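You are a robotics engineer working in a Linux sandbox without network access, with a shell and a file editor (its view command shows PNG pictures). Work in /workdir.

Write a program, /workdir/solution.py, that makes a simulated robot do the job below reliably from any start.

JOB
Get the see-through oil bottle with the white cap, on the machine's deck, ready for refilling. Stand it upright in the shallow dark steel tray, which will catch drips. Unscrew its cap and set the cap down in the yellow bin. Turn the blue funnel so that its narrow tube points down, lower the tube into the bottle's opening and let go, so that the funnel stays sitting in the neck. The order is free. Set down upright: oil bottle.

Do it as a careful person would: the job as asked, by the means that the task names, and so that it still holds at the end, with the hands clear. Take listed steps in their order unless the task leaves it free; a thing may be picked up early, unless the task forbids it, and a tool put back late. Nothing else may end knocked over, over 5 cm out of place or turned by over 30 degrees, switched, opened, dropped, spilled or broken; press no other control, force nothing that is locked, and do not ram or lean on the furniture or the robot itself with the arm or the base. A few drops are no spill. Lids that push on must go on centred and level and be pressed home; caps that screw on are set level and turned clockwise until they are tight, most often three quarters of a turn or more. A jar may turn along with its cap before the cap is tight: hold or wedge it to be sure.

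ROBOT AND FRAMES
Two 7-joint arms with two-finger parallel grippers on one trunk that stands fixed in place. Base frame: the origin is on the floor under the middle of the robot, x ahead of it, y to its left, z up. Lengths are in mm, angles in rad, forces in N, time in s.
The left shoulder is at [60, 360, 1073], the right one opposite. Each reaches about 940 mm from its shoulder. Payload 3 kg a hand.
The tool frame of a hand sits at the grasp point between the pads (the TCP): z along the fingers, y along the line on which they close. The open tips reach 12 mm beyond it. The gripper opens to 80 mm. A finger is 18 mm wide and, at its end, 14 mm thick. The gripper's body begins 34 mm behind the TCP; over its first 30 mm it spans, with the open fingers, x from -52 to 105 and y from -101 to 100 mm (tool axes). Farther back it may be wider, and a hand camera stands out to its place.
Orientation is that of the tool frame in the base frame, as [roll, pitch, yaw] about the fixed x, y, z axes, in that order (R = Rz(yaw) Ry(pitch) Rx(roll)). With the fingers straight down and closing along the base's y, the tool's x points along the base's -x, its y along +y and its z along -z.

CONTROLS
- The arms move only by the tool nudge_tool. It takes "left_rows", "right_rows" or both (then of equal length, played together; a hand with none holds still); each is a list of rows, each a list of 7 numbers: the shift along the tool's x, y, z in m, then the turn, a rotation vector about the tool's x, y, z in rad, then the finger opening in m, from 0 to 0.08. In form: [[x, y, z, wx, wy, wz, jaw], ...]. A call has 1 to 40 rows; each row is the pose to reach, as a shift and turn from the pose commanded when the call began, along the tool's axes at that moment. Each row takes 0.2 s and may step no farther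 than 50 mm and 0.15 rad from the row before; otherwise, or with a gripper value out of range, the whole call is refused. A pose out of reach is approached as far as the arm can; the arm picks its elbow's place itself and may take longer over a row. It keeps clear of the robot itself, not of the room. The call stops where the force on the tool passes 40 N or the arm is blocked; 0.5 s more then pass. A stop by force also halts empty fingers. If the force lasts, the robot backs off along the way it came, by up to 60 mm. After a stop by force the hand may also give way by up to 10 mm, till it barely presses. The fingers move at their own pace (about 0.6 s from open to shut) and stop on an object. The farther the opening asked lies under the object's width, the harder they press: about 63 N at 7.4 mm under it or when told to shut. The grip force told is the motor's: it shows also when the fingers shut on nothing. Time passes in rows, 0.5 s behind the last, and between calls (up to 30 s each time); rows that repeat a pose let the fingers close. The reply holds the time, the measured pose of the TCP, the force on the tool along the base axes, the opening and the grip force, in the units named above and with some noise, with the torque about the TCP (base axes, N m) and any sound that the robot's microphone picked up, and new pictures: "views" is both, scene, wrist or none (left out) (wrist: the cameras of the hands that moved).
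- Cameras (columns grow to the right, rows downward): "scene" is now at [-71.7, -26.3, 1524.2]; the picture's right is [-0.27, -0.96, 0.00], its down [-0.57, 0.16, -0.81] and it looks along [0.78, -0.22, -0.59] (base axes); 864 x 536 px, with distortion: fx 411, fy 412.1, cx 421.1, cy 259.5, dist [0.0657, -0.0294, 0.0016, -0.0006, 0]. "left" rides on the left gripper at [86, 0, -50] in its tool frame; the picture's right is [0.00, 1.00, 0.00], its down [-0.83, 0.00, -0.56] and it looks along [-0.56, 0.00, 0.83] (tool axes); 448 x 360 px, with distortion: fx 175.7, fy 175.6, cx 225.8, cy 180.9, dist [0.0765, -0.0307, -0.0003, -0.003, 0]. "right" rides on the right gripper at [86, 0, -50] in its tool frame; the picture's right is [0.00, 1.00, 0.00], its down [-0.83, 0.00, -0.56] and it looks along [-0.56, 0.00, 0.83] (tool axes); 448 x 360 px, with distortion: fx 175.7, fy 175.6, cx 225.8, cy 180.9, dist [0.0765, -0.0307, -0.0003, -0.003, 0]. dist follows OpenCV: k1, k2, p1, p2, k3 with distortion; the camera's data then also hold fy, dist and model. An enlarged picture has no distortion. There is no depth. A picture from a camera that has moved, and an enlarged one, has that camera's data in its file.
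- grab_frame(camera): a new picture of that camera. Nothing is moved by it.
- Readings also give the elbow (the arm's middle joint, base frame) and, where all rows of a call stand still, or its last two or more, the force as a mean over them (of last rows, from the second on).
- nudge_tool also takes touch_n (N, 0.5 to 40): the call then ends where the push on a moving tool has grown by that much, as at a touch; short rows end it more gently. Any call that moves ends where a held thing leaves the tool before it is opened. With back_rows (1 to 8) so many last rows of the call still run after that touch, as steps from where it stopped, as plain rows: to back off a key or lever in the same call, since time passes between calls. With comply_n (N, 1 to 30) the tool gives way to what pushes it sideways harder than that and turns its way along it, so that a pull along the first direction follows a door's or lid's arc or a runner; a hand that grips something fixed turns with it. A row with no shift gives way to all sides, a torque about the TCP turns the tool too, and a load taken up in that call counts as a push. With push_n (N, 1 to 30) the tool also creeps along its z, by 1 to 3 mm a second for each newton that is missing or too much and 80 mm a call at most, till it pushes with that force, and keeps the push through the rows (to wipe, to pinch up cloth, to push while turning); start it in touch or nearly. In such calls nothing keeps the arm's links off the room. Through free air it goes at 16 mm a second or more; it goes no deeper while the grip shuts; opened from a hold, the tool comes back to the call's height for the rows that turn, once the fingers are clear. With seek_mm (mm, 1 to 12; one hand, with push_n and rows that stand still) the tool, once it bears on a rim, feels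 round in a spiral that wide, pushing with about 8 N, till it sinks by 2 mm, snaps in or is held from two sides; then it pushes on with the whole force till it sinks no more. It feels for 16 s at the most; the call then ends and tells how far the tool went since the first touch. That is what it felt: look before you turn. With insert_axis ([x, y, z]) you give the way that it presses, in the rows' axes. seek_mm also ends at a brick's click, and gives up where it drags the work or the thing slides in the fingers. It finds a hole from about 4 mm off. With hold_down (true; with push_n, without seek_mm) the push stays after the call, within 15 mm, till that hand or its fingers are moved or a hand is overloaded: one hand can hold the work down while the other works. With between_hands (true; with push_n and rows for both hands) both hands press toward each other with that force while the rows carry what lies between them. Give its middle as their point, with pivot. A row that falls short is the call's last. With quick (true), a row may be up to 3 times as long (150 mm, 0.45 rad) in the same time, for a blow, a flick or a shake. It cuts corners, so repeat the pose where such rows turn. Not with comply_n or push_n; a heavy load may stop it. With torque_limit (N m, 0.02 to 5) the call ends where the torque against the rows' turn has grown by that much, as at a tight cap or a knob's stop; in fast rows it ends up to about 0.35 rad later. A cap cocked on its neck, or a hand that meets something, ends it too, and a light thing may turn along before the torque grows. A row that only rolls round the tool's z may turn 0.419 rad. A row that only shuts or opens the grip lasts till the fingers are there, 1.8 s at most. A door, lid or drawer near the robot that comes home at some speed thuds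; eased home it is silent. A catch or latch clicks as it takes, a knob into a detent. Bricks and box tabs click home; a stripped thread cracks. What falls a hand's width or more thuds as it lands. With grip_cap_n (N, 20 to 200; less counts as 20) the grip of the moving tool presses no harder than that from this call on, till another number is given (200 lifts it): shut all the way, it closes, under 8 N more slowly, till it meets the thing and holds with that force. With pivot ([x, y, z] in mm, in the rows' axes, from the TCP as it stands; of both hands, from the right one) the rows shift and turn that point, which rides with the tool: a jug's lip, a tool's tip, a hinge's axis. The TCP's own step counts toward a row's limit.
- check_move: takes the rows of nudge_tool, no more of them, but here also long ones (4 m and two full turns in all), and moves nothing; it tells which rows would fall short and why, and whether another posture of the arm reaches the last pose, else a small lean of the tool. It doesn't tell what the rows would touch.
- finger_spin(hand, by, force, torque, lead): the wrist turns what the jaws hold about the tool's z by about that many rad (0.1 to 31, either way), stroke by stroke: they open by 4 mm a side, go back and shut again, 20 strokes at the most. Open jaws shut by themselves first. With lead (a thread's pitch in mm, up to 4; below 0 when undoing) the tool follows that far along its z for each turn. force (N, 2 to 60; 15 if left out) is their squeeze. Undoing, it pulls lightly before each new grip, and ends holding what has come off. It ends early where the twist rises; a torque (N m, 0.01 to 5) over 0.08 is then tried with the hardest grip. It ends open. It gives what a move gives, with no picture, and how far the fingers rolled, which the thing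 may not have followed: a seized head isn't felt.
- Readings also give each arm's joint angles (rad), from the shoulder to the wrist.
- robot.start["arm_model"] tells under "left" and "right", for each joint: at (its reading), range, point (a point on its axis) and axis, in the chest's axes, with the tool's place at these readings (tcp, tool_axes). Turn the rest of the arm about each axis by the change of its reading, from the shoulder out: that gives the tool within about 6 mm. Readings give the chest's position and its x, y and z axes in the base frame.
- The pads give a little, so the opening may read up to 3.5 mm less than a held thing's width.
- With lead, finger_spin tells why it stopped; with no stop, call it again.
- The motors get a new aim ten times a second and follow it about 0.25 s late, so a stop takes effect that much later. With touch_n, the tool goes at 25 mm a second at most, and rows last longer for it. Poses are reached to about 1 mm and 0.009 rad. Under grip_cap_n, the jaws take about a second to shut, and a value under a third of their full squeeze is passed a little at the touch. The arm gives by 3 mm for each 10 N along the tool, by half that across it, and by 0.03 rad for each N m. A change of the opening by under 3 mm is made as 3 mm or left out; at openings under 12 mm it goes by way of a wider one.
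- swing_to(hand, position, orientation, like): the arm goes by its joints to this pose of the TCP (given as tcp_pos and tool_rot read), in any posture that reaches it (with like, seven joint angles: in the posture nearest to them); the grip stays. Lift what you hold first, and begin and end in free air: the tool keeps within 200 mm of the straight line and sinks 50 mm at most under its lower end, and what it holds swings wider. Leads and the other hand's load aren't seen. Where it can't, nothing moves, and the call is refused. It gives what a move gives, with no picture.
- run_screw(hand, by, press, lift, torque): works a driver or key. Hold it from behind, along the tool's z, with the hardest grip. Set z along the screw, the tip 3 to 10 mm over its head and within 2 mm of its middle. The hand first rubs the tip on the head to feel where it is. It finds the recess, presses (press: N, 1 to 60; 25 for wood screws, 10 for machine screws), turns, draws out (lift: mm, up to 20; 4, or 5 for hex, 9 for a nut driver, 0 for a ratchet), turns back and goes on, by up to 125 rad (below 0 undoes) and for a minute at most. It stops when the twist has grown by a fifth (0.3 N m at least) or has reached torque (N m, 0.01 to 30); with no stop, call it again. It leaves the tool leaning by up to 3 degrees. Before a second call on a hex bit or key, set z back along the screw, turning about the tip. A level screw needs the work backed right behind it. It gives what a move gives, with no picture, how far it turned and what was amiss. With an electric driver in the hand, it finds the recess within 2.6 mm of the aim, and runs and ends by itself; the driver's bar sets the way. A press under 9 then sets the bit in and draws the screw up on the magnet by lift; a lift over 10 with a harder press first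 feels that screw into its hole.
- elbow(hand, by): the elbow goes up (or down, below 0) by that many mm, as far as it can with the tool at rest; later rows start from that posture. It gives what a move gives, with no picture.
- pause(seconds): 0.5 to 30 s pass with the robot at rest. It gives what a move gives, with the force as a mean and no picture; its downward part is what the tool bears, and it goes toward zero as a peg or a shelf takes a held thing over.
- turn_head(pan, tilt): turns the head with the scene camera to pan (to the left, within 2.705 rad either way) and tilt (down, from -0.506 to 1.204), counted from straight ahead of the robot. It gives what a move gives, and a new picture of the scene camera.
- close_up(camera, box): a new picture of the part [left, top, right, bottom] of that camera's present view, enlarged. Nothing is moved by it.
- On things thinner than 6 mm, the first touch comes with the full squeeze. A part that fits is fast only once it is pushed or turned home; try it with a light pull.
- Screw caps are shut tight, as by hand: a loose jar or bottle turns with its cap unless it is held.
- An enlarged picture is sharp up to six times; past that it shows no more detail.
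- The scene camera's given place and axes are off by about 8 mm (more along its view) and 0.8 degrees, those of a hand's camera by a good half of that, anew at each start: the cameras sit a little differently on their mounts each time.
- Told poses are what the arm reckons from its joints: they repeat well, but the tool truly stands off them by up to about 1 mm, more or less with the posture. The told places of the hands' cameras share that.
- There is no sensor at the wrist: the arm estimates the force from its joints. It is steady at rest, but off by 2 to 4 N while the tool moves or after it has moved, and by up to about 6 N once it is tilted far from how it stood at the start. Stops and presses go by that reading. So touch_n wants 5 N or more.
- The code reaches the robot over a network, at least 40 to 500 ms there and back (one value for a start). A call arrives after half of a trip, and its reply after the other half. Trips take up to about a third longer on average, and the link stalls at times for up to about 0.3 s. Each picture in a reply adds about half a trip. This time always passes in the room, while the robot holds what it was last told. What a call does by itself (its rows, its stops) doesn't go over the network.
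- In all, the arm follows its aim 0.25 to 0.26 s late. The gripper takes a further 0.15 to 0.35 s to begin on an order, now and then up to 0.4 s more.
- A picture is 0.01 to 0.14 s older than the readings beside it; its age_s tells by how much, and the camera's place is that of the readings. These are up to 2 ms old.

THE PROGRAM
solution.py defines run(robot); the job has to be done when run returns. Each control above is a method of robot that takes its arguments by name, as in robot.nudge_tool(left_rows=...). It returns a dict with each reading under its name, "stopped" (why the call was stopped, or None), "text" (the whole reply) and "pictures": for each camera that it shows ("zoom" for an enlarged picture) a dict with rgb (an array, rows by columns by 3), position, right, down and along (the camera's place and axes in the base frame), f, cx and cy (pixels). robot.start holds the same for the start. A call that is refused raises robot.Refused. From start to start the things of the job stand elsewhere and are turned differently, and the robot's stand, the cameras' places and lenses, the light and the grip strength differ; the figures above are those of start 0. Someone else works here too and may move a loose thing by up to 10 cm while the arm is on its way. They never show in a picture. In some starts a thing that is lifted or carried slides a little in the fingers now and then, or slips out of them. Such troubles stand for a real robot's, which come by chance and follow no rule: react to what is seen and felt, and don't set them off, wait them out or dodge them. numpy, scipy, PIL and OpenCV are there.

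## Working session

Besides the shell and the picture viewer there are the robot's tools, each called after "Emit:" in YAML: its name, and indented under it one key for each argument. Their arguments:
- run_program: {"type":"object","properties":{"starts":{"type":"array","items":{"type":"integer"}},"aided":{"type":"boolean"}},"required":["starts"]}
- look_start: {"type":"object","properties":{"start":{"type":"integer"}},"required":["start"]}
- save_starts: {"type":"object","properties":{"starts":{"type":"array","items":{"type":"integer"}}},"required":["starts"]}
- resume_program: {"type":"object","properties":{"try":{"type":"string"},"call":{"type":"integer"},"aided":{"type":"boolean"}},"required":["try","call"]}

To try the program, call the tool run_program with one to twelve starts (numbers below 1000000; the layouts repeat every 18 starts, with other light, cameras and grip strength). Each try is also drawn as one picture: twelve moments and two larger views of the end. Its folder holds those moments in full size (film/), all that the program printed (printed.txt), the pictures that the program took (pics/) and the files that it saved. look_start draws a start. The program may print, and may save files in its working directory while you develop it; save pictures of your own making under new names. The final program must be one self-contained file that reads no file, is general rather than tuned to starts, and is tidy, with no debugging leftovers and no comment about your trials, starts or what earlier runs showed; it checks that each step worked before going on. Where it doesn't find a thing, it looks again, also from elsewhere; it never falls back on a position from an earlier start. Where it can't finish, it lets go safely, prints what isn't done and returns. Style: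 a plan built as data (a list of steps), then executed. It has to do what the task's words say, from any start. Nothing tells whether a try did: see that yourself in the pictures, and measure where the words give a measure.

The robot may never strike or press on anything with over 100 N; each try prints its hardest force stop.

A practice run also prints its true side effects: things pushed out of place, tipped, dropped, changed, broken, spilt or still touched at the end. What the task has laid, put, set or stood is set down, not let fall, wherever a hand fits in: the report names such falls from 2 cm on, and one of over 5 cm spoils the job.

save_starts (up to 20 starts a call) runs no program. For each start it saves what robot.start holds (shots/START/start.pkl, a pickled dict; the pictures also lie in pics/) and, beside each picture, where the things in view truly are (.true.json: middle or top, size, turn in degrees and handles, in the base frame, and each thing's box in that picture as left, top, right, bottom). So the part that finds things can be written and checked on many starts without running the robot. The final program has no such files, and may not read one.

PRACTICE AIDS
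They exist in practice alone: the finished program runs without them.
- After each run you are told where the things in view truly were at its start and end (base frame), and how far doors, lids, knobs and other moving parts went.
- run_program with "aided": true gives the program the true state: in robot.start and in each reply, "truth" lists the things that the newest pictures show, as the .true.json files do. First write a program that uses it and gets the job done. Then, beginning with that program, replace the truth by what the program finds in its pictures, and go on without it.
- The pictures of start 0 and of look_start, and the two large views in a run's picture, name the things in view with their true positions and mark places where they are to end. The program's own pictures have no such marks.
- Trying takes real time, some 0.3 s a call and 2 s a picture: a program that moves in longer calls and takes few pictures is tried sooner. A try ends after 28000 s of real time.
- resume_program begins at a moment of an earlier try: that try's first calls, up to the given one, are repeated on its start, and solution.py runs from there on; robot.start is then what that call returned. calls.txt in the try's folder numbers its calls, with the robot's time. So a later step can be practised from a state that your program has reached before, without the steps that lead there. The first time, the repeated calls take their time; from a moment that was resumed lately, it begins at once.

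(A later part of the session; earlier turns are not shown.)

Emit:
run_program:
  starts: [284,285,286,287,288,289,290,291,292,293,294,278]
  aided: true

```text
start 284: the program ran to its end; ended at 280 s after 136 calls; force stops 0; side effects: none; picture: runs/045_start284/film.png
truly, at the start (base frame, mm): lube oil bottle middle [810.0, -251.0, 959.0], turned 126.0 degrees; purge tray middle [890.0, 100.0, 880.0], turned 0.0 degrees; yellow regrind bin middle [919.0, -591.0, 910.0], turned -45.0 degrees; funnel middle [860.0, -120.0, 922.0], turned -90.0 degrees; oil bottle top [810.0, -251.0, 864.0], turned 126.0 degrees; lube oil bottle cap middle [810.0, -251.0, 1053.0], turned 126.0 degrees
truly, at the end (base frame, mm): lube oil bottle middle [841.0, 44.0, 963.0], turned 140.0 degrees; purge tray middle [890.0, 100.0, 880.0], turned 0.0 degrees; yellow regrind bin middle [919.0, -591.0, 910.0], turned -45.0 degrees; funnel middle [843.0, 54.0, 1070.0], turned 82.0 degrees; oil bottle top [841.0, 44.0, 868.0], turned 140.0 degrees
Done.

start 285: the program ran to its end; ended at 288 s after 133 calls; force stops 0; side effects: none; picture: runs/045_start285/film.png
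truly, at the start (base frame, mm): lube oil bottle middle [888.0, -201.0, 959.0], turned -73.0 degrees; purge tray middle [840.0, 150.0, 880.0], turned 0.0 degrees; yellow regrind bin middle [916.0, -460.0, 910.0], turned 8.0 degrees; funnel middle [746.0, -148.0, 922.0], turned 89.0 degrees; oil bottle top [888.0, -201.0, 864.0], turned -73.0 degrees; lube oil bottle cap middle [888.0, -201.0, 1053.0], turned -73.0 degrees
truly, at the end (base frame, mm): lube oil bottle middle [793.0, 57.0, 963.0], turned -56.0 degrees; purge tray middle [840.0, 150.0, 880.0], turned 0.0 degrees; yellow regrind bin middle [916.0, -460.0, 910.0], turned 8.0 degrees; funnel middle [800.0, 50.0, 1070.0], turned -42.0 degrees; oil bottle top [793.0, 57.0, 868.0], turned -56.0 degrees
truly, parts that move: injection unit slides from 0 (shut) to 240 (open) mm: 0 at the start, 0 to 0 on the way, 0 at the end
Done.

start 286: the program ran to its end; ended at 295 s after 133 calls; force stops 0; side effects: none; picture: runs/045_start286/film.png
truly, at the start (base frame, mm): lube oil bottle middle [925.0, -218.0, 959.0], turned 98.0 degrees; purge tray middle [808.0, 179.0, 880.0], turned -86.0 degrees; yellow regrind bin middle [837.0, -448.0, 910.0], turned 54.0 degrees; funnel middle [778.0, -155.0, 922.0], turned 89.0 degrees; oil bottle top [925.0, -218.0, 864.0], turned 98.0 degrees
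truly, at the end (base frame, mm): lube oil bottle middle [734.0, 143.0, 963.0], turned 136.0 degrees; purge tray middle [808.0, 179.0, 880.0], turned -86.0 degrees; yellow regrind bin middle [837.0, -448.0, 910.0], turned 54.0 degrees; funnel middle [741.0, 136.0, 1070.0], turned -46.0 degrees; oil bottle top [734.0, 143.0, 868.0], turned 136.0 degrees; work gloves middle [768.0, 498.0, 873.0], turned -85.0 degrees
truly, parts that move: injection unit slides from 0 (shut) to 240 (open) mm: 0 at the start, 0 to 0 on the way, 0 at the end
Done.

start 287: the program ran to its end; ended at 309 s after 133 calls; force stops 0; side effects: none; picture: runs/045_start287/film.png
truly, at the start (base frame, mm): lube oil bottle middle [929.0, -105.0, 959.0], turned 11.0 degrees; purge tray middle [840.0, 100.0, 880.0], turned 0.0 degrees; yellow regrind bin middle [803.0, -560.0, 910.0], turned -86.0 degrees; funnel middle [810.0, -120.0, 922.0], turned -90.0 degrees; oil bottle top [929.0, -105.0, 864.0], turned 11.0 degrees
truly, at the end (base frame, mm): lube oil bottle middle [790.0, 53.0, 963.0], turned 28.0 degrees; purge tray middle [840.0, 100.0, 880.0], turned 0.0 degrees; yellow regrind bin middle [803.0, -560.0, 910.0], turned -86.0 degrees; funnel middle [791.0, 63.0, 1070.0], turned 89.0 degrees; oil bottle top [790.0, 53.0, 868.0], turned 28.0 degrees
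truly, parts that move: injection unit slides from 0 (shut) to 240 (open) mm: 0 at the start, 0 to 0 on the way, 0 at the end
Done.

start 288: the program ran to its end; ended at 432 s after 215 calls; force stops 0; side effects: none; picture: runs/045_start288/film.png
truly, at the start (base frame, mm): lube oil bottle middle [868.0, -199.0, 959.0], turned -148.0 degrees; purge tray middle [890.0, 150.0, 880.0], turned 0.0 degrees; yellow regrind bin middle [863.0, -490.0, 910.0], turned -123.0 degrees; funnel middle [860.0, -70.0, 922.0], turned -90.0 degrees; oil bottle top [868.0, -199.0, 864.0], turned -148.0 degrees; lube oil bottle cap middle [868.0, -199.0, 1053.0], turned -148.0 degrees
truly, at the end (base frame, mm): lube oil bottle middle [846.0, 96.0, 963.0], turned -138.0 degrees; purge tray middle [890.0, 150.0, 880.0], turned 0.0 degrees; yellow regrind bin middle [863.0, -490.0, 910.0], turned -123.0 degrees; funnel middle [847.0, 105.0, 1071.0], turned 87.0 degrees; oil bottle top [846.0, 95.0, 868.0], turned -138.0 degrees
truly, parts that move: injection unit slides from 0 (shut) to 240 (open) mm: 0 at the start, 0 to 0 on the way, 0 at the end
While trying to stand the bottle in the tray: the right hand stopped: its goal is out of reach.
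While trying to stand the bottle in the tray: the right hand cannot bring the bottle over the tray.
While trying to stand the bottle in the tray: the right hand stopped: its goal is out of reach.
While trying to stand the bottle in the tray: the right hand cannot bring the bottle over the tray.
Done.

start 289: the program ran to its end; ended at 337 s after 133 calls; force stops 0; side effects: none; picture: runs/045_start289/film.png
truly, at the start (base frame, mm): lube oil bottle middle [880.0, -216.0, 959.0], turned -148.0 degrees; purge tray middle [749.0, 78.0, 880.0], turned -91.0 degrees; yellow regrind bin middle [842.0, -487.0, 910.0], turned -147.0 degrees; funnel middle [678.0, -183.0, 922.0], turned -100.0 degrees; oil bottle top [880.0, -216.0, 864.0], turned -148.0 degrees
truly, at the end (base frame, mm): lube oil bottle middle [750.0, 78.0, 963.0], turned -130.0 degrees; purge tray middle [749.0, 78.0, 880.0], turned -91.0 degrees; yellow regrind bin middle [842.0, -487.0, 910.0], turned -148.0 degrees; funnel middle [750.0, 88.0, 1070.0], turned 91.0 degrees; oil bottle top [750.0, 78.0, 868.0], turned -130.0 degrees; work gloves middle [768.0, 398.0, 873.0], turned -85.0 degrees
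truly, parts that move: injection unit slides from 0 (shut) to 240 (open) mm: 0 at the start, 0 to 0 on the way, 0 at the end
Done.

start 290: the program ran to its end; ended at 348 s after 134 calls; force stops 0; side effects: none; picture: runs/045_start290/film.png
truly, at the start (base frame, mm): lube oil bottle middle [939.0, -290.0, 959.0], turned -178.0 degrees; purge tray middle [822.0, 140.0, 880.0], turned 82.0 degrees; yellow regrind bin middle [835.0, -487.0, 910.0], turned -174.0 degrees; funnel middle [762.0, -88.0, 922.0], turned -30.0 degrees; oil bottle top [939.0, -290.0, 864.0], turned -178.0 degrees
truly, at the end (base frame, mm): lube oil bottle middle [751.0, 102.0, 963.0], turned -145.0 degrees; purge tray middle [822.0, 140.0, 880.0], turned 82.0 degrees; yellow regrind bin middle [835.0, -487.0, 910.0], turned -174.0 degrees; funnel middle [754.0, 112.0, 1070.0], turned 77.0 degrees; oil bottle top [751.0, 102.0, 868.0], turned -145.0 degrees
truly, parts that move: injection unit slides from 0 (shut) to 240 (open) mm: 0 at the start, 0 to 0 on the way, 0 at the end
Done.

start 291: the program ran to its end; ended at 327 s after 139 calls; force stops 0; side effects: none; picture: runs/045_start291/film.png
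truly, at the start (base frame, mm): lube oil bottle middle [889.0, -321.0, 959.0], turned -75.0 degrees; purge tray middle [838.0, 87.0, 880.0], turned -85.0 degrees; yellow regrind bin middle [727.0, -504.0, 910.0], turned -37.0 degrees; funnel middle [760.0, -120.0, 922.0], turned -90.0 degrees; oil bottle top [889.0, -321.0, 864.0], turned -75.0 degrees; lube oil bottle cap middle [889.0, -321.0, 1053.0], turned -75.0 degrees
truly, at the end (base frame, mm): lube oil bottle middle [793.0, 49.0, 963.0], turned -48.0 degrees; purge tray middle [838.0, 87.0, 880.0], turned -85.0 degrees; yellow regrind bin middle [727.0, -504.0, 910.0], turned -37.0 degrees; funnel middle [793.0, 59.0, 1070.0], turned 87.0 degrees; oil bottle top [793.0, 49.0, 868.0], turned -48.0 degrees; work gloves middle [768.0, 398.0, 873.0], turned -85.0 degrees
truly, parts that move: injection unit slides from 0 (shut) to 240 (open) mm: 0 at the start, 0 to 0 on the way, 0 at the end
Done.

start 292: the program ran to its end; ended at 294 s after 134 calls; force stops 0; side effects: none; picture: runs/045_start292/film.png
truly, at the start (base frame, mm): lube oil bottle middle [749.0, -203.0, 959.0], turned -124.0 degrees; purge tray middle [792.0, 147.0, 880.0], turned 85.0 degrees; yellow regrind bin middle [878.0, -424.0, 910.0], turned -161.0 degrees; funnel middle [810.0, -70.0, 922.0], turned -90.0 degrees; oil bottle top [749.0, -203.0, 864.0], turned -124.0 degrees; lube oil bottle cap middle [749.0, -203.0, 1053.0], turned -124.0 degrees
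truly, at the end (base frame, mm): lube oil bottle middle [754.0, 102.0, 963.0], turned -105.0 degrees; purge tray middle [792.0, 147.0, 880.0], turned 85.0 degrees; yellow regrind bin middle [878.0, -424.0, 910.0], turned -161.0 degrees; funnel middle [755.0, 112.0, 1070.0], turned 86.0 degrees; oil bottle top [754.0, 102.0, 868.0], turned -105.0 degrees
truly, parts that move: injection unit slides from 0 (shut) to 240 (open) mm: 0 at the start, 0 to 0 on the way, 0 at the end
Done.

start 293: the program ran to its end; ended at 690 s after 245 calls; force stops 0; side effects: oil bottle/cap on the floor; picture: runs/045_start293/film.png
truly, at the start (base frame, mm): lube oil bottle middle [793.0, -277.0, 959.0], turned -95.0 degrees; purge tray middle [840.0, 150.0, 880.0], turned 0.0 degrees; yellow regrind bin middle [804.0, -458.0, 910.0], turned 115.0 degrees; funnel middle [945.0, -158.0, 922.0], turned -136.0 degrees; oil bottle top [793.0, -277.0, 864.0], turned -95.0 degrees; lube oil bottle cap middle [793.0, -277.0, 1053.0], turned -95.0 degrees
truly, at the end (base frame, mm): lube oil bottle middle [792.0, 51.0, 963.0], turned -66.0 degrees; purge tray middle [840.0, 150.0, 880.0], turned 0.0 degrees; yellow regrind bin middle [804.0, -459.0, 910.0], turned 115.0 degrees; funnel middle [782.0, 50.0, 1070.0], turned -176.0 degrees; oil bottle top [792.0, 51.0, 868.0], turned -66.0 degrees
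truly, parts that move: injection unit slides from 0 (shut) to 240 (open) mm: 0 at the start, 0 to 0 on the way, 0 at the end
While trying to set the cap down in the bin: the cap has slipped out of the right hand.
While trying to set the cap down in the bin: cannot find the cap.
While trying to set the cap down in the bin: cannot find the cap.
While trying to set the cap down in the bin: cannot find the cap.
While trying to set the cap down in the bin: cannot find the cap.
While trying to turn the funnel over: the funnel has slipped out of the right hand.
Not done: set the cap down in the bin.

start 294: the program ran to its end; ended at 299 s after 132 calls; force stops 0; side effects: none; picture: runs/045_start294/film.png
truly, at the start (base frame, mm): lube oil bottle middle [767.0, -259.0, 959.0], turned 117.0 degrees; purge tray middle [836.0, 69.0, 880.0], turned -117.0 degrees; yellow regrind bin middle [893.0, -429.0, 910.0], turned -83.0 degrees; funnel middle [933.0, -173.0, 922.0], turned 4.0 degrees; oil bottle top [767.0, -259.0, 864.0], turned 117.0 degrees; lube oil bottle cap middle [767.0, -259.0, 1053.0], turned 117.0 degrees
truly, at the end (base frame, mm): lube oil bottle middle [785.0, 35.0, 963.0], turned 129.0 degrees; purge tray middle [836.0, 69.0, 880.0], turned -117.0 degrees; yellow regrind bin middle [893.0, -429.0, 910.0], turned -83.0 degrees; funnel middle [793.0, 41.0, 1070.0], turned 42.0 degrees; oil bottle top [785.0, 35.0, 868.0], turned 129.0 degrees
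truly, parts that move: injection unit slides from 0 (shut) to 240 (open) mm: 0 at the start, 0 to 0 on the way, 0 at the end
Done.

start 278: the program ran to its end; ended at 316 s after 134 calls; force stops 0; side effects: none; picture: runs/045_start278/film.png
truly, at the start (base frame, mm): lube oil bottle middle [909.0, -129.0, 959.0], turned -6.0 degrees; purge tray middle [790.0, 150.0, 880.0], turned 0.0 degrees; yellow regrind bin middle [805.0, -499.0, 910.0], turned -74.0 degrees; funnel middle [760.0, -70.0, 922.0], turned -90.0 degrees; oil bottle top [909.0, -129.0, 864.0], turned -6.0 degrees; lube oil bottle cap middle [909.0, -129.0, 1053.0], turned -6.0 degrees
truly, at the end (base frame, mm): lube oil bottle middle [744.0, 110.0, 963.0], turned 10.0 degrees; purge tray middle [790.0, 150.0, 880.0], turned 0.0 degrees; yellow regrind bin middle [805.0, -499.0, 910.0], turned -74.0 degrees; funnel middle [734.0, 109.0, 1070.0], turned -178.0 degrees; oil bottle top [744.0, 110.0, 868.0], turned 10.0 degrees; work gloves middle [768.0, 448.0, 873.0], turned -85.0 degrees
truly, parts that move: injection unit slides from 0 (shut) to 240 (open) mm: 0 at the start, 0 to 0 on the way, 0 at the end
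Done.
```

```bash
cd /workdir; awk '/== set the cap/{f=1} f' runs/045_start293/log.txt | cut -c1-260 | head -12; grep -B6 "== set the cap" runs/045_start293/log.txt | head -7 | cut -c1-200; grep -B5 -A5 "funnel has slipped" runs/045_start293/log.txt | cut -c1-220; echo; awk '/== stand the/{f=1} /== unscrew/{f=0} f' runs/045_start288/log.txt | cut -c1-330 | head -60
```

```text
== set the cap down in the bin
86 r t191.2 n15 [796.9 -352.3 1082.1] F[-0.2 0.0 1.1] w0.0/46.3 q[-0.89 0.56 0.99 1.82 0.11 0.39 -0.84] >> heard: thud stopped in row 12 (right hand): the held thing left the tool; the commanded pose is now the measured one
TROUBLE the cap has slipped out of the right hand
87 r t193.1 n4 [796.9 -352.8 1081.8] F[-0.8 -0.7 -0.2] w8.0/0.1 q[-0.89 0.56 0.99 1.82 0.11 0.39 -0.84] >> heard: thud
88 r t194.7 n4 [796.9 -352.8 1081.8] F[-0.7 -0.7 -0.3] w19.8/0.1 q[-0.89 0.56 0.99 1.82 0.11 0.39 -0.84]
89 r t196.5 n4 [796.8 -352.9 1081.7] F[-0.8 -0.6 -0.3] w32.0/0.0 q[-0.89 0.56 0.99 1.82 0.11 0.39 -0.84]
90 r t198.4 n4 [796.9 -352.5 1081.6] F[-1.3 -1.5 -0.1] w44.2/0.0 q[-0.89 0.56 0.99 1.82 0.11 0.39 -0.84]
91 l t199.8 n4 [560.2 401.5 1248.4] F[-0.9 -0.7 0.8] w80.0/0.0 q[0.1 -0.3 -0.16 1.98 -0.03 1.28 -0.05]
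92 r t202.3 n9 [560.4 -401.0 1249.8] F[-0.8 0.5 -1.0] w44.2/0.0 q[-1.16 -0.49 0.84 1.96 0.43 1.37 -0.41]
93 l t203.2 n1 [560.0 400.5 1249.4] F[-2.2 -1.2 1.4] w80.0/0.2 q[0.1 -0.3 -0.16 1.98 -0.03 1.28 -0.05]
cpu 0.2
== set the cap down in the bin
      * lube oil bottle cap [780.0, 45.0, 1126.0] -109.0 1
82 l t180.5 n4 [789.5 58.0 956.2] F[-1.8 -0.9 -0.5] w80.0/0.1 q[0.19 0.79 0.03 1.54 1.92 1.12 0.74]
83 l t182.7 n8 [763.9 129.1 961.2] F[-2.2 -1.2 -0.6] w80.0/0.0 q[0.09 0.68 0.01 1.72 1.87 1.23 0.7]
   84 see bottle x1 ok q1.04/0.00 n1 [791.5  50.3 864. ] tilt 0.2 yaw 28 err [-0.3 -0.5 -0. ] dtilt 0.2
85 l t188.1 n22 [560.1 401.9 1248.3] F[-0.7 -2.1 1.2] w80.0/0.1 q[0.1 -0.3 -0.16 1.98 -0.03 1.28 -0.06]
cpu 1.6
== set the cap down in the bin
185 r t585.7 n4 [947.3 -219.5 961.3] F[-0.5 -0.4 1.0] w16.3/61.6 q[-0.15 1.12 0.51 1.0 -0.62 0.35 0.14]
186 r t586.7 n2 [947.4 -219.4 971.3] F[-0.2 -0.8 -0.9] w16.3/61.5 q[-0.15 1.11 0.52 1.0 -0.62 0.37 0.14]
      * funnel [941.0, -226.0, 933.0] -135.0 0
187 r t588.5 n5 [947.4 -219.8 1015.7] F[-0.2 -1.0 -0.7] w0.0/46.9 q[-0.16 1.05 0.54 1.0 -0.59 0.43 0.12] >> stopped in row 5 (right hand): the held thing left the tool; the commanded pose is now the measured one
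      * funnel [942.0, -229.0, 922.0] -134.0 0
TROUBLE the funnel has slipped out of the right hand
188 r t590.4 n4 [947.5 -219.7 1015.5] F[-0.6 -0.7 0.0] w8.0/0.0 q[-0.16 1.05 0.54 1.0 -0.59 0.43 0.12]
189 r t592.2 n4 [947.5 -219.7 1015.5] F[-0.6 -0.9 0.1] w19.8/0.1 q[-0.16 1.05 0.54 1.0 -0.59 0.43 0.12]
190 r t594.0 n4 [947.5 -219.7 1015.5] F[-0.6 -0.9 -0.1] w32.0/0.0 q[-0.16 1.05 0.54 1.0 -0.59 0.43 0.12]
191 r t595.7 n4 [947.5 -219.7 1015.5] F[-0.6 -0.8 0.1] w44.2/0.0 q[-0.16 1.05 0.54 1.0 -0.59 0.43 0.12]
192 l t597.1 n4 [560.2 399.8 1250.3] F[-1.4 0.3 1.2] w80.0/0.1 q[-0.26 -0.3 0.15 1.97 0.07 1.29 -0.13]

== stand the bottle in the tray
14 r t32.6 n4 [688.8 -400.1 1250.4] F[0.1 0.7 0.4] w79.3/0.1 q[-0.0 0.2 -0.07 1.36 0.02 1.5 -0.07]
   15 see machine x1 ok q0.74/0.51 n6 [1064.6 -326.7  860. ] tilt 0.0 yaw 0 
16 r t36.3 n8 [691.7 -131.0 1251.1] F[-2.2 -0.1 -0.7] w79.3/0.0 q[0.29 0.39 0.09 1.1 -0.06 1.59 0.37]
18 l t38.8 n8 [690.4 170.0 1250.8] F[-1.4 -0.6 0.5] w80.0/0.1 q[0.31 0.32 -0.02 1.19 -0.01 1.56 0.3]
   19 see tray x3 ok q0.95/0.70 n15 [890.4 147.9 860. ] tilt 0.0 yaw 0 err [ 0.4 -2.1  0. ] dtilt 0.0
   19 see bin x3 ok q0.98/0.48 n15 [ 865.4 -493.   860.3] tilt 0.0 yaw 57 err [ 2.4 -3.   0.3] dtilt 0.0
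   19 see bottle x3 ok q0.93/0.41 n15 [ 870.2 -200.1  860.1] tilt 0.0 yaw 0 err [ 2.2 -1.1  0.1] dtilt 0.0
   19 see funnel x3 ok q0.85/0.23 n16 [863.4 -60.  860. ] tilt 0.0 yaw -90 err [3.4 0.  0.5] dtilt 0.0
20 l t71.2 n8 [560.3 400.0 1249.8] F[0.1 -1.0 0.8] w80.0/0.0 q[0.13 -0.29 -0.18 1.97 -0.04 1.29 -0.04]
21 r t73.9 n7 [816.6 -214.8 1126.4] F[-0.7 2.3 -0.8] w56.2/0.1 q[0.07 0.37 0.13 1.74 0.07 0.26 -0.14]
   22 see bottle x1 ok q1.02/0.00 n1 [ 868.6 -198.5  860.2] tilt 0.0 yaw 0 err [0.6 0.5 0.2] dtilt 0.0
23 r t76.6 n4 [840.1 -205.3 1088.2] F[-0.1 1.9 0.7] w56.2/0.1 q[0.11 0.49 0.1 1.67 0.03 0.2 -0.11]
24 r t79.0 n8 [867.2 -198.7 1059.6] F[-1.5 0.9 0.7] w56.2/0.0 q[0.12 0.61 0.1 1.54 0.03 0.2 -0.12]
   25 see bottle x1 ok q1.06/0.00 n1 [ 869.1 -198.6  859.8] tilt 0.0 yaw 0 err [ 1.1  0.4 -0.2] dtilt 0.0
26 r t81.9 n4 [867.5 -198.6 1059.2] F[-1.1 -0.1 0.4] w32.4/68.1 q[0.12 0.61 0.1 1.54 0.03 0.22 -0.12]
27 r t83.1 n2 [868.0 -198.0 1068.2] F[-2.0 2.1 -6.0] w32.5/67.9 q[0.12 0.6 0.1 1.53 0.03 0.23 -0.12]
      * lube oil bottle [868.0, -198.0, 968.0] -148.0 1
      * lube oil bottle cap [869.0, -199.0, 1062.0] -148.0 1
28 r t85.4 n5 [867.2 -198.1 1113.6] F[-1.0 1.9 -6.8] w32.5/67.6 q[0.12 0.55 0.1 1.49 0.03 0.32 -0.11]
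      * lube oil bottle [867.0, -196.0, 1013.0] -148.0 1
      * lube oil bottle cap [868.0, -198.0, 1108.0] -148.0 1
29 r t90.6 n19 [844.2 83.9 1118.5] F[-0.6 2.2 -4.7] w32.5/68.1 q[0.46 0.91 0.12 0.87 -0.14 0.58 0.05]
      * lube oil bottle [844.0, 86.0, 1018.0] -134.0 1
      * lube oil bottle cap [845.0, 84.0, 1113.0] -134.0 1
      * work gloves [868.0, 448.0, 873.0] -85.0 0
   30 see bottle x1 ok q0.83/0.00 n1 [847.5  89.8 918.8] tilt 2.5 yaw 17 err [ 1.   0.3 -1.3] dtilt 1.5
   31 see tray x1 ok q0.95/0.54 n6 [895.4 146.9 860. ] tilt 0.0 yaw 1 err [ 5.4 -3.1  0. ] dtilt 0.0 BAD
32 r t93.2 n2 [849.6 94.8 1119.4] F[-0.1 2.4 -6.3] w32.5/67.8 q[0.48 1.05 0.12 0.6 -0.14 0.73 0.02] >> right hand out of reach, approached as far as the arm can: row 2 (row 2: the arm is stretched; short by 6.0 mm and 0.017 rad)
      * lube oil bottle [848.0, 95.0, 1019.0] -133.0 1
      * lube oil bottle cap [850.0, 95.0, 1114.0] -133.0 1
TROUBLE the right hand stopped: its goal is out of reach
33 l t94.6 n4 [560.3 400.1 1249.8] F[-0.9 -1.1 -0.5] w80.0/0.1 q[0.13 -0.29 -0.18 1.97 -0.05 1.29 -0.04]
34 r t100.0 n18 [814.5 -399.8 1230.9] F[-1.7 1.9 -4.4] w32.5/68.2 q[-0.37 0.32 0.3 1.49 0.49 0.77 -0.91]
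      * lube oil bottle [812.0, -400.0, 1131.0] -133.0 2
      * lube oil bottle cap [815.0, -400.0, 1225.0] -133.0 2
35 l t100.9 n1 [560.3 399.9 1249.9] F[-1.7 -0.7 -0.3] w80.0/0.2 q[0.13 -0.3 -0.18 1.98 -0.04 1.28 -0.04]
cpu 53.5
== stand the bottle in the tray
36 l t101.7 n1 [559.5 400.2 1250.0] F[-1.5 -0.5 -0.2] w80.0/0.1 q[0.13 -0.3 -0.18 1.98 -0.04 1.28 -0.04]
TROUBLE the right hand cannot bring the bottle over the tray
37 l t103.2 n4 [559.5 400.1 1250.0] F[-1.5 -0.5 -0.2] w80.0/0.0 q[0.13 -0.3 -0.18 1.98 -0.04 1.28 -0.04]
38 r t104.1 n1 [814.9 -400.6 1230.9] F[-1.6 2.7 -5.1] w32.7/67.8 q[-0.37 0.32 0.3 1.49 0.49 0.77 -0.91]
39 l t104.9 n1 [559.5 400.2 1250.0] F[-1.5 -0.5 -0.2] w80.0/0.0 q[0.13 -0.3 -0.18 1.98 -0.04 1.28 -0.04]
40 r t107.6 n8 [872.3 -251.8 1111.1] F[-2.3 1.4 -5.3] w32.7/68.0 q[0.15 0.54 -0.02 1.52 0.02 0.3 -0.01]
      * lube oil bottle [873.0, -249.0, 1011.0] -155.0 2
      * lube oil bottle cap [874.0, -253.0, 1106.0] -155.0 2
41 r t111.5 n15 [874.4 -252.8 1059.4] F[-1.4 2.5 -2.9] w32.5/67.8 q[0.14 0.6 -0.02 1.55 0.02 0.21 -0.02] >> stopped in row 15 (right hand): the force on the tool changed by as much as was asked; the commanded pose now lies on the row's line, as far along as the tool got
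      * lube oil bottle [874.0, -252.0, 960.0] -154.0 1
      * lube oil bottle cap [876.0, -253.0, 1054.0] -154.0 1
42 r t112.3 n1 [874.6 -252.9 1061.0] F[-0.5 2.4 -5.0] w32.5/67.6 q[0.14 0.6 -0.02 1.55 0.02 0.21 -0.02]
43 r t113.6 n2 [873.8 -252.3 1059.2] F[-1.3 2.9 -3.8] w32.5/68.1 q[0.15 0.6 -0.02 1.56 0.02 0.2 -0.01] >> stopped in row 2 (right hand): the force on the tool changed by as much as was asked; the commanded pose now lies on the row's line, as far along as the tool got
44 r t115.4 n4 [873.8 -252.3 1059.1] F[-1.5 1.8 -0.4] w47.5/0.0 q[0.15 0.6 -0.02 1.56 0.02 0.2 -0.01]
      * lube oil bottle [871.0, -250.0, 959.0] -154.0 0
      * lube oil bottle cap [871.0, -250.0, 1053.0] -154.0 0
45 r t118.1 n10 [860.2 -255.2 1153.0] F[-1.1 2.6 -2.0] w47.5/0.0 q[0.15 0.46 -0.02 1.53 0.01 0.37 -0.01]
46 r t120.2 n7 [690.1 -401.2 1250.5] F[-0.8 2.0 -0.3] w47.5/0.0 q[0.0 0.2 -0.08 1.37 0.03 1.5 -0.09]
48 r t122.7 n8 [691.6 -130.1 1248.5] F[-1.6 -0.4 -0.6] w47.5/0.0 q[0.3 0.39 0.08 1.09 -0.06 1.6 0.37]
50 l t126.0 n8 [690.2 171.1 1250.6] F[-2.3 -0.6 -1.2] w80.0/0.0 q[0.29 0.32 0.01 1.2 -0.03 1.56 0.3]
   51 see bottle x3 ok q0.97/0.35 n16 [ 873.6 -251.7  860.1] tilt 0.0 yaw 0 err [ 2.6 -1.7  0.1] dtilt 0.0
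```

```bash
cd /workdir; awk '/== stand the/{f=1} /== unscrew/{f=0} f' runs/045_start288/log.txt | grep -v "^      \*" | cut -c1-250 | sed -n '48,120p' | grep -n "see\|TROUBLE\|==\|out of reach\| 9[0-9]\.[0-9] 1"; awk '/== unscrew/{f=1} f' runs/045_start288/log.txt | grep -v "^      \*" | cut -c1-150 | head -24;  awk '/== seat/{f=1} f' runs/045_start288/log.txt | cut -c1-150 | head -24
```

```text
3:   57 see tray x3 ok q1.11/0.00 n1 [890.2 148.  859.9] tilt 0.0 yaw 0 err [ 0.2 -2.  -0.1] dtilt 0.0
4:   57 see bin x3 ok q1.08/0.00 n1 [ 865.4 -493.4  860.4] tilt 0.0 yaw 57 err [ 2.4 -3.4  0.4] dtilt 0.0
5:   57 see funnel x3 ok q0.98/0.00 n1 [863.2 -60.2 860. ] tilt 0.0 yaw -90 err [ 3.2 -0.2  0.5] dtilt 0.0
8:   60 see bottle x1 ok q0.95/0.37 n6 [ 872.6 -249.8  860.2] tilt 0.0 yaw 0 err [1.6 0.2 0.2] dtilt 0.0
11:   63 see bottle x1 ok q1.03/0.00 n1 [ 872.7 -249.7  859.9] tilt 0.0 yaw 0 err [ 1.7  0.3 -0.1] dtilt 0.0
16:   68 see bottle x1 ok q0.85/0.00 n1 [846.   90.  918.2] tilt 2.5 yaw 10 err [0.4 0.5 0.1] dtilt 1.5
17:   69 see tray x1 ok q0.92/0.66 n6 [896.3 146.9 860. ] tilt 0.0 yaw 0 err [ 6.3 -3.1  0. ] dtilt 0.0 BAD
18:70 r t158.6 n2 [850.4 95.6 1118.3] F[-0.9 1.3 -5.2] w32.5/67.8 q[0.49 1.08 0.09 0.55 -0.1 0.75 0.0] >> right hand out of reach, approached as far as the arm can: row 2 (row 2: the arm is stretched; short by 6.0 mm and 0.017 rad)
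19:TROUBLE the right hand stopped: its goal is out of reach
24:== stand the bottle in the tray
26:TROUBLE the right hand cannot bring the bottle over the tray
39:   89 see bottle x3 ok q0.96/0.00 n1 [ 873.9 -241.6  860.1] tilt 2.3 yaw -12 err [ 2.8  0.1 -0. ] dtilt 2.3
41:== stand the bottle in the tray
43:   91 see machine x1 ok q1.12/0.00 n1 [1059.2 -330.4  860. ] tilt 0.0 yaw 0 
46:   95 see tray x3 ok q1.10/0.00 n1 [890.2 147.6 860. ] tilt 0.0 yaw 0 err [ 0.2 -2.4 -0. ] dtilt 0.0
47:   95 see bin x3 ok q1.08/0.00 n1 [ 865.3 -493.3  860.4] tilt 0.0 yaw 57 err [ 2.3 -3.3  0.4] dtilt 0.0
48:   95 see funnel x3 ok q0.98/0.00 n1 [863.2 -60.1 860. ] tilt 0.0 yaw -90 err [ 3.2 -0.1  0.5] dtilt 0.0
51:   98 see bottle x1 ok q0.98/0.00 n1 [ 874.3 -239.7  860.2] tilt 2.3 yaw -12 err [3.2 2.  0.1] dtilt 2.3
54:   101 see bottle x1 ok q0.89/0.30 n6 [ 870.  -243.1  860.2] tilt 0.0 yaw 0 err [2.  0.9 0.2] dtilt 0.0
59:   106 see bottle x1 ok q0.86/0.00 n1 [843.5  87.  918.9] tilt 1.7 yaw 26 err [ 0.5  1.3 -0.1] dtilt 0.7
60:   107 see tray x1 ok q0.96/0.00 n1 [891.4 147.5 860. ] tilt 0.0 yaw 1 err [ 1.4 -2.5  0. ] dtilt 0.0
61:108 r t220.9 n2 [848.7 99.7 1119.0] F[-1.1 0.5 -4.2] w32.5/68.0 q[0.48 1.02 0.13 0.69 -0.15 0.64 0.06]
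64:111 r t227.0 n3 [848.6 99.6 1064.0] F[-1.5 1.8 -2.6] w32.5/67.9 q[0.47 1.01 0.12 0.84 -0.16 0.5 0.06] >> stopped in row 3 (right hand): the force on the tool changed by as much as was asked; the commanded pose now lies on the row's line, as far along
65:112 r t228.8 n4 [848.6 99.7 1064.0] F[-1.0 1.5 -0.9] w45.4/0.1 q[0.47 1.01 0.12 0.84 -0.16 0.5 0.06]
66:   113 see bottle x1 ok q1.00/0.00 n1 [846.6  96.8 863.9] tilt 0.2 yaw 27 err [ 1.5  1.1 -0.1] dtilt 0.2
== unscrew the cap
115 l t236.3 n22 [818.3 176.1 961.4] F[-0.2 -0.8 -3.2] w80.0/0.1 q[-0.02 0.82 0.06 1.48 1.75 1.23 0.81]
   116 see bottle x1 ok q1.06/0.00 n1 [846.2  98.2 863.5] tilt 0.2 yaw 27 err [ 1.   2.6 -0.5] dtilt 0.2
117 l t238.6 n3 [829.3 143.0 957.8] F[0.1 -3.0 -2.2] w80.0/0.1 q[0.02 0.87 0.08 1.41 1.77 1.18 0.83]
118 l t240.8 n8 [843.7 106.4 956.2] F[0.9 -0.8 -2.4] w80.0/0.2 q[0.06 0.94 0.1 1.3 1.78 1.12 0.85]
   119 see bottle x1 ok q1.11/0.00 n1 [846.2  97.8 863.2] tilt 0.2 yaw 27 err [ 1.1  2.1 -0.8] dtilt 0.2
120 l t243.0 n4 [843.5 106.2 955.4] F[0.1 -1.2 -2.2] w70.3/67.2 q[0.06 0.94 0.1 1.3 1.77 1.13 0.85]
   121 see bottle x1 ok q0.89/0.25 n6 [846.6  96.5 864.3] tilt 0.2 yaw 27 err [0.5 0.8 0.3] dtilt 0.2
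122 r t245.9 n8 [845.2 96.6 1064.1] F[-1.7 1.1 -0.5] w45.4/0.0 q[0.64 1.03 -0.19 0.77 -0.25 0.63 0.59]
123 r t247.7 n4 [845.3 96.5 1064.1] F[-2.1 0.7 -0.7] w32.4/67.9 q[0.64 1.03 -0.19 0.78 -0.25 0.62 0.59]
124 r t250.3 n9 [845.9 95.8 1065.1] F[-2.9 3.1 1.9] w32.4/68.3 q[0.29 1.13 0.5 0.65 -0.02 0.73 -0.63]
125 r t251.5 n3 [846.1 96.0 1067.7] F[-1.7 1.8 -9.4] w32.4/68.0 q[0.3 1.14 0.5 0.63 -0.02 0.74 -0.63]
126 r t252.3 n1 [845.9 96.2 1065.2] F[-2.1 2.9 -2.1] w32.4/68.0 q[0.29 1.13 0.5 0.66 -0.02 0.73 -0.63]
127 r t254.2 n4 [845.9 95.3 1064.0] F[-0.1 1.8 -0.2] w46.4/0.2 q[0.29 1.13 0.5 0.66 -0.02 0.72 -0.63]
128 r t256.8 n9 [845.5 96.0 1064.1] F[-1.6 1.6 -0.5] w46.4/0.0 q[0.64 1.04 -0.2 0.76 -0.25 0.64 0.6]
129 r t258.6 n4 [845.4 96.3 1064.1] F[-1.7 2.5 -0.3] w32.4/68.5 q[0.64 1.04 -0.2 0.76 -0.25 0.64 0.6]
130 r t261.0 n9 [845.8 96.3 1064.9] F[-1.4 2.6 -0.1] w32.4/68.3 q[0.3 1.13 0.49 0.66 -0.02 0.72 -0.62]
131 r t262.2 n3 [846.2 96.4 1067.1] F[-1.2 2.9 -9.4] w32.4/67.7 q[0.3 1.13 0.48 0.63 -0.02 0.74 -0.62]
132 r t263.1 n1 [845.8 95.9 1064.7] F[-1.8 2.8 -2.2] w32.4/68.3 q[0.3 1.12 0.49 0.67 -0.02 0.72 -0.62]
133 r t264.7 n4 [846.1 95.2 1063.6] F[0.3 -0.1 0.1] w46.4/0.1 q[0.3 1.12 0.49 0.67 -0.02 0.72 -0.62]
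134 r t267.1 n9 [845.2 97.0 1064.5] F[-0.3 2.2 -0.2] w46.4/0.1 q[0.64 1.05 -0.19 0.74 -0.24 0.65 0.59]
135 r t268.9 n4 [845.2 97.2 1064.3] F[-0.7 2.6 -0.5] w32.2/67.7 q[0.64 1.04 -0.19 0.75 -0.24 0.65 0.59]
136 r t271.4 n9 [845.4 95.7 1065.1] F[-2.5 2.5 1.4] w32.2/67.9 q[0.3 1.14 0.49 0.63 -0.01 0.75 -0.62]
137 r t272.6 n3 [845.9 96.1 1067.3] F[-2.1 3.1 -9.0] w32.2/68.1 q[0.31 1.15 0.48 0.59 -0.02 0.77 -0.62]
== seat the funnel in the neck
   192 see funnel x1 ok q0.83/0.00 n1 [ 792.8 -111.3 1149.2] tilt 116.6 yaw 149 err [ 2.3 -0.1  0.4] dtilt -0.4
193 l t389.6 n13 [812.2 135.3 1208.2] F[1.2 -1.1 -2.8] w2.2/68.0 q[0.11 0.47 0.18 1.26 0.26 0.92 -2.21]
      * funnel [847.0, 108.0, 1157.0] 91.0 179
194 r t396.9 n24 [778.9 -39.9 1180.5] F[-0.7 1.2 -1.2] w44.2/0.1 q[-0.34 0.81 1.15 1.21 -0.51 1.02 -0.09]
195 r t398.2 n3 [789.9 -14.7 1187.6] F[-1.5 1.2 -0.6] w44.2/0.1 q[-0.08 0.93 1.08 0.81 -0.6 1.3 -0.44]
   197 see bottle x2 ok q0.88/0.29 n11 [847.3  97.2 863.4] tilt 0.2 yaw 27 err [ 1.2  2.6 -0.6] dtilt 0.2
   197 see funnel x2 ok q0.82/0.00 n1 [ 847.    96.9 1220.1] tilt 179.6 yaw 95 err [-0.8  0.3  0.7] dtilt -0.4
198 l t400.2 n2 [812.4 135.3 1191.6] F[-1.1 -0.4 -1.6] w2.2/68.3 q[0.1 0.47 0.19 1.31 0.28 0.86 -2.23]
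      * funnel [847.0, 107.0, 1141.0] 91.0 180
   200 see bottle x2 ok q0.94/0.29 n11 [847.5  98.6 864.1] tilt 0.2 yaw 27 err [1.4 3.9 0.1] dtilt 0.2
   200 see funnel x2 ok q0.88/0.00 n1 [ 847.5   97.8 1204.6] tilt 179.9 yaw 95 err [-0.5  0.7  1.1] dtilt -0.1
201 l t406.0 n21 [812.4 135.0 1120.9] F[0.0 -1.2 0.9] w2.2/68.2 q[0.08 0.49 0.21 1.46 0.31 0.7 -2.29] >> stopped in row 20 (left hand): the force on t
      * funnel [847.0, 107.0, 1071.0] 91.0 179
202 l t406.8 n1 [812.6 135.7 1123.0] F[-0.3 -0.8 -1.8] w2.2/68.3 q[0.08 0.49 0.21 1.45 0.31 0.71 -2.29]
203 l t408.1 n4 [812.0 135.5 1120.4] F[-1.1 -0.3 0.0] w2.2/68.4 q[0.08 0.48 0.22 1.47 0.32 0.69 -2.3] >> stopped in row 3 (left hand): the force on th
204 l t409.8 n4 [812.1 135.2 1120.5] F[-1.2 0.2 -1.9] w12.3/0.1 q[0.08 0.49 0.22 1.46 0.31 0.7 -2.29]
      * funnel [847.0, 106.0, 1071.0] 90.0 176
205 l t411.6 n4 [812.1 135.2 1120.5] F[-1.2 0.4 -1.7] w24.3/0.1 q[0.08 0.49 0.22 1.46 0.31 0.7 -2.29]
      * funnel [847.0, 105.0, 1071.0] 87.0 179
206 l t413.2 n4 [812.1 135.2 1120.5] F[-1.1 0.4 -1.7] w36.3/0.0 q[0.08 0.49 0.22 1.46 0.31 0.7 -2.29]
207 l t415.0 n4 [812.1 135.2 1120.5] F[-1.1 0.3 -1.7] w48.3/0.1 q[0.08 0.49 0.22 1.46 0.31 0.7 -2.29]
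208 l t416.9 n4 [812.1 135.2 1120.5] F[-1.2 0.3 -1.7] w60.3/0.0 q[0.08 0.49 0.22 1.46 0.31 0.7 -2.29]
209 l t419.1 n8 [783.5 164.6 1177.5] F[0.6 -0.3 -1.4] w60.3/0.0 q[0.02 0.34 0.23 1.54 0.35 0.77 -2.32]
```

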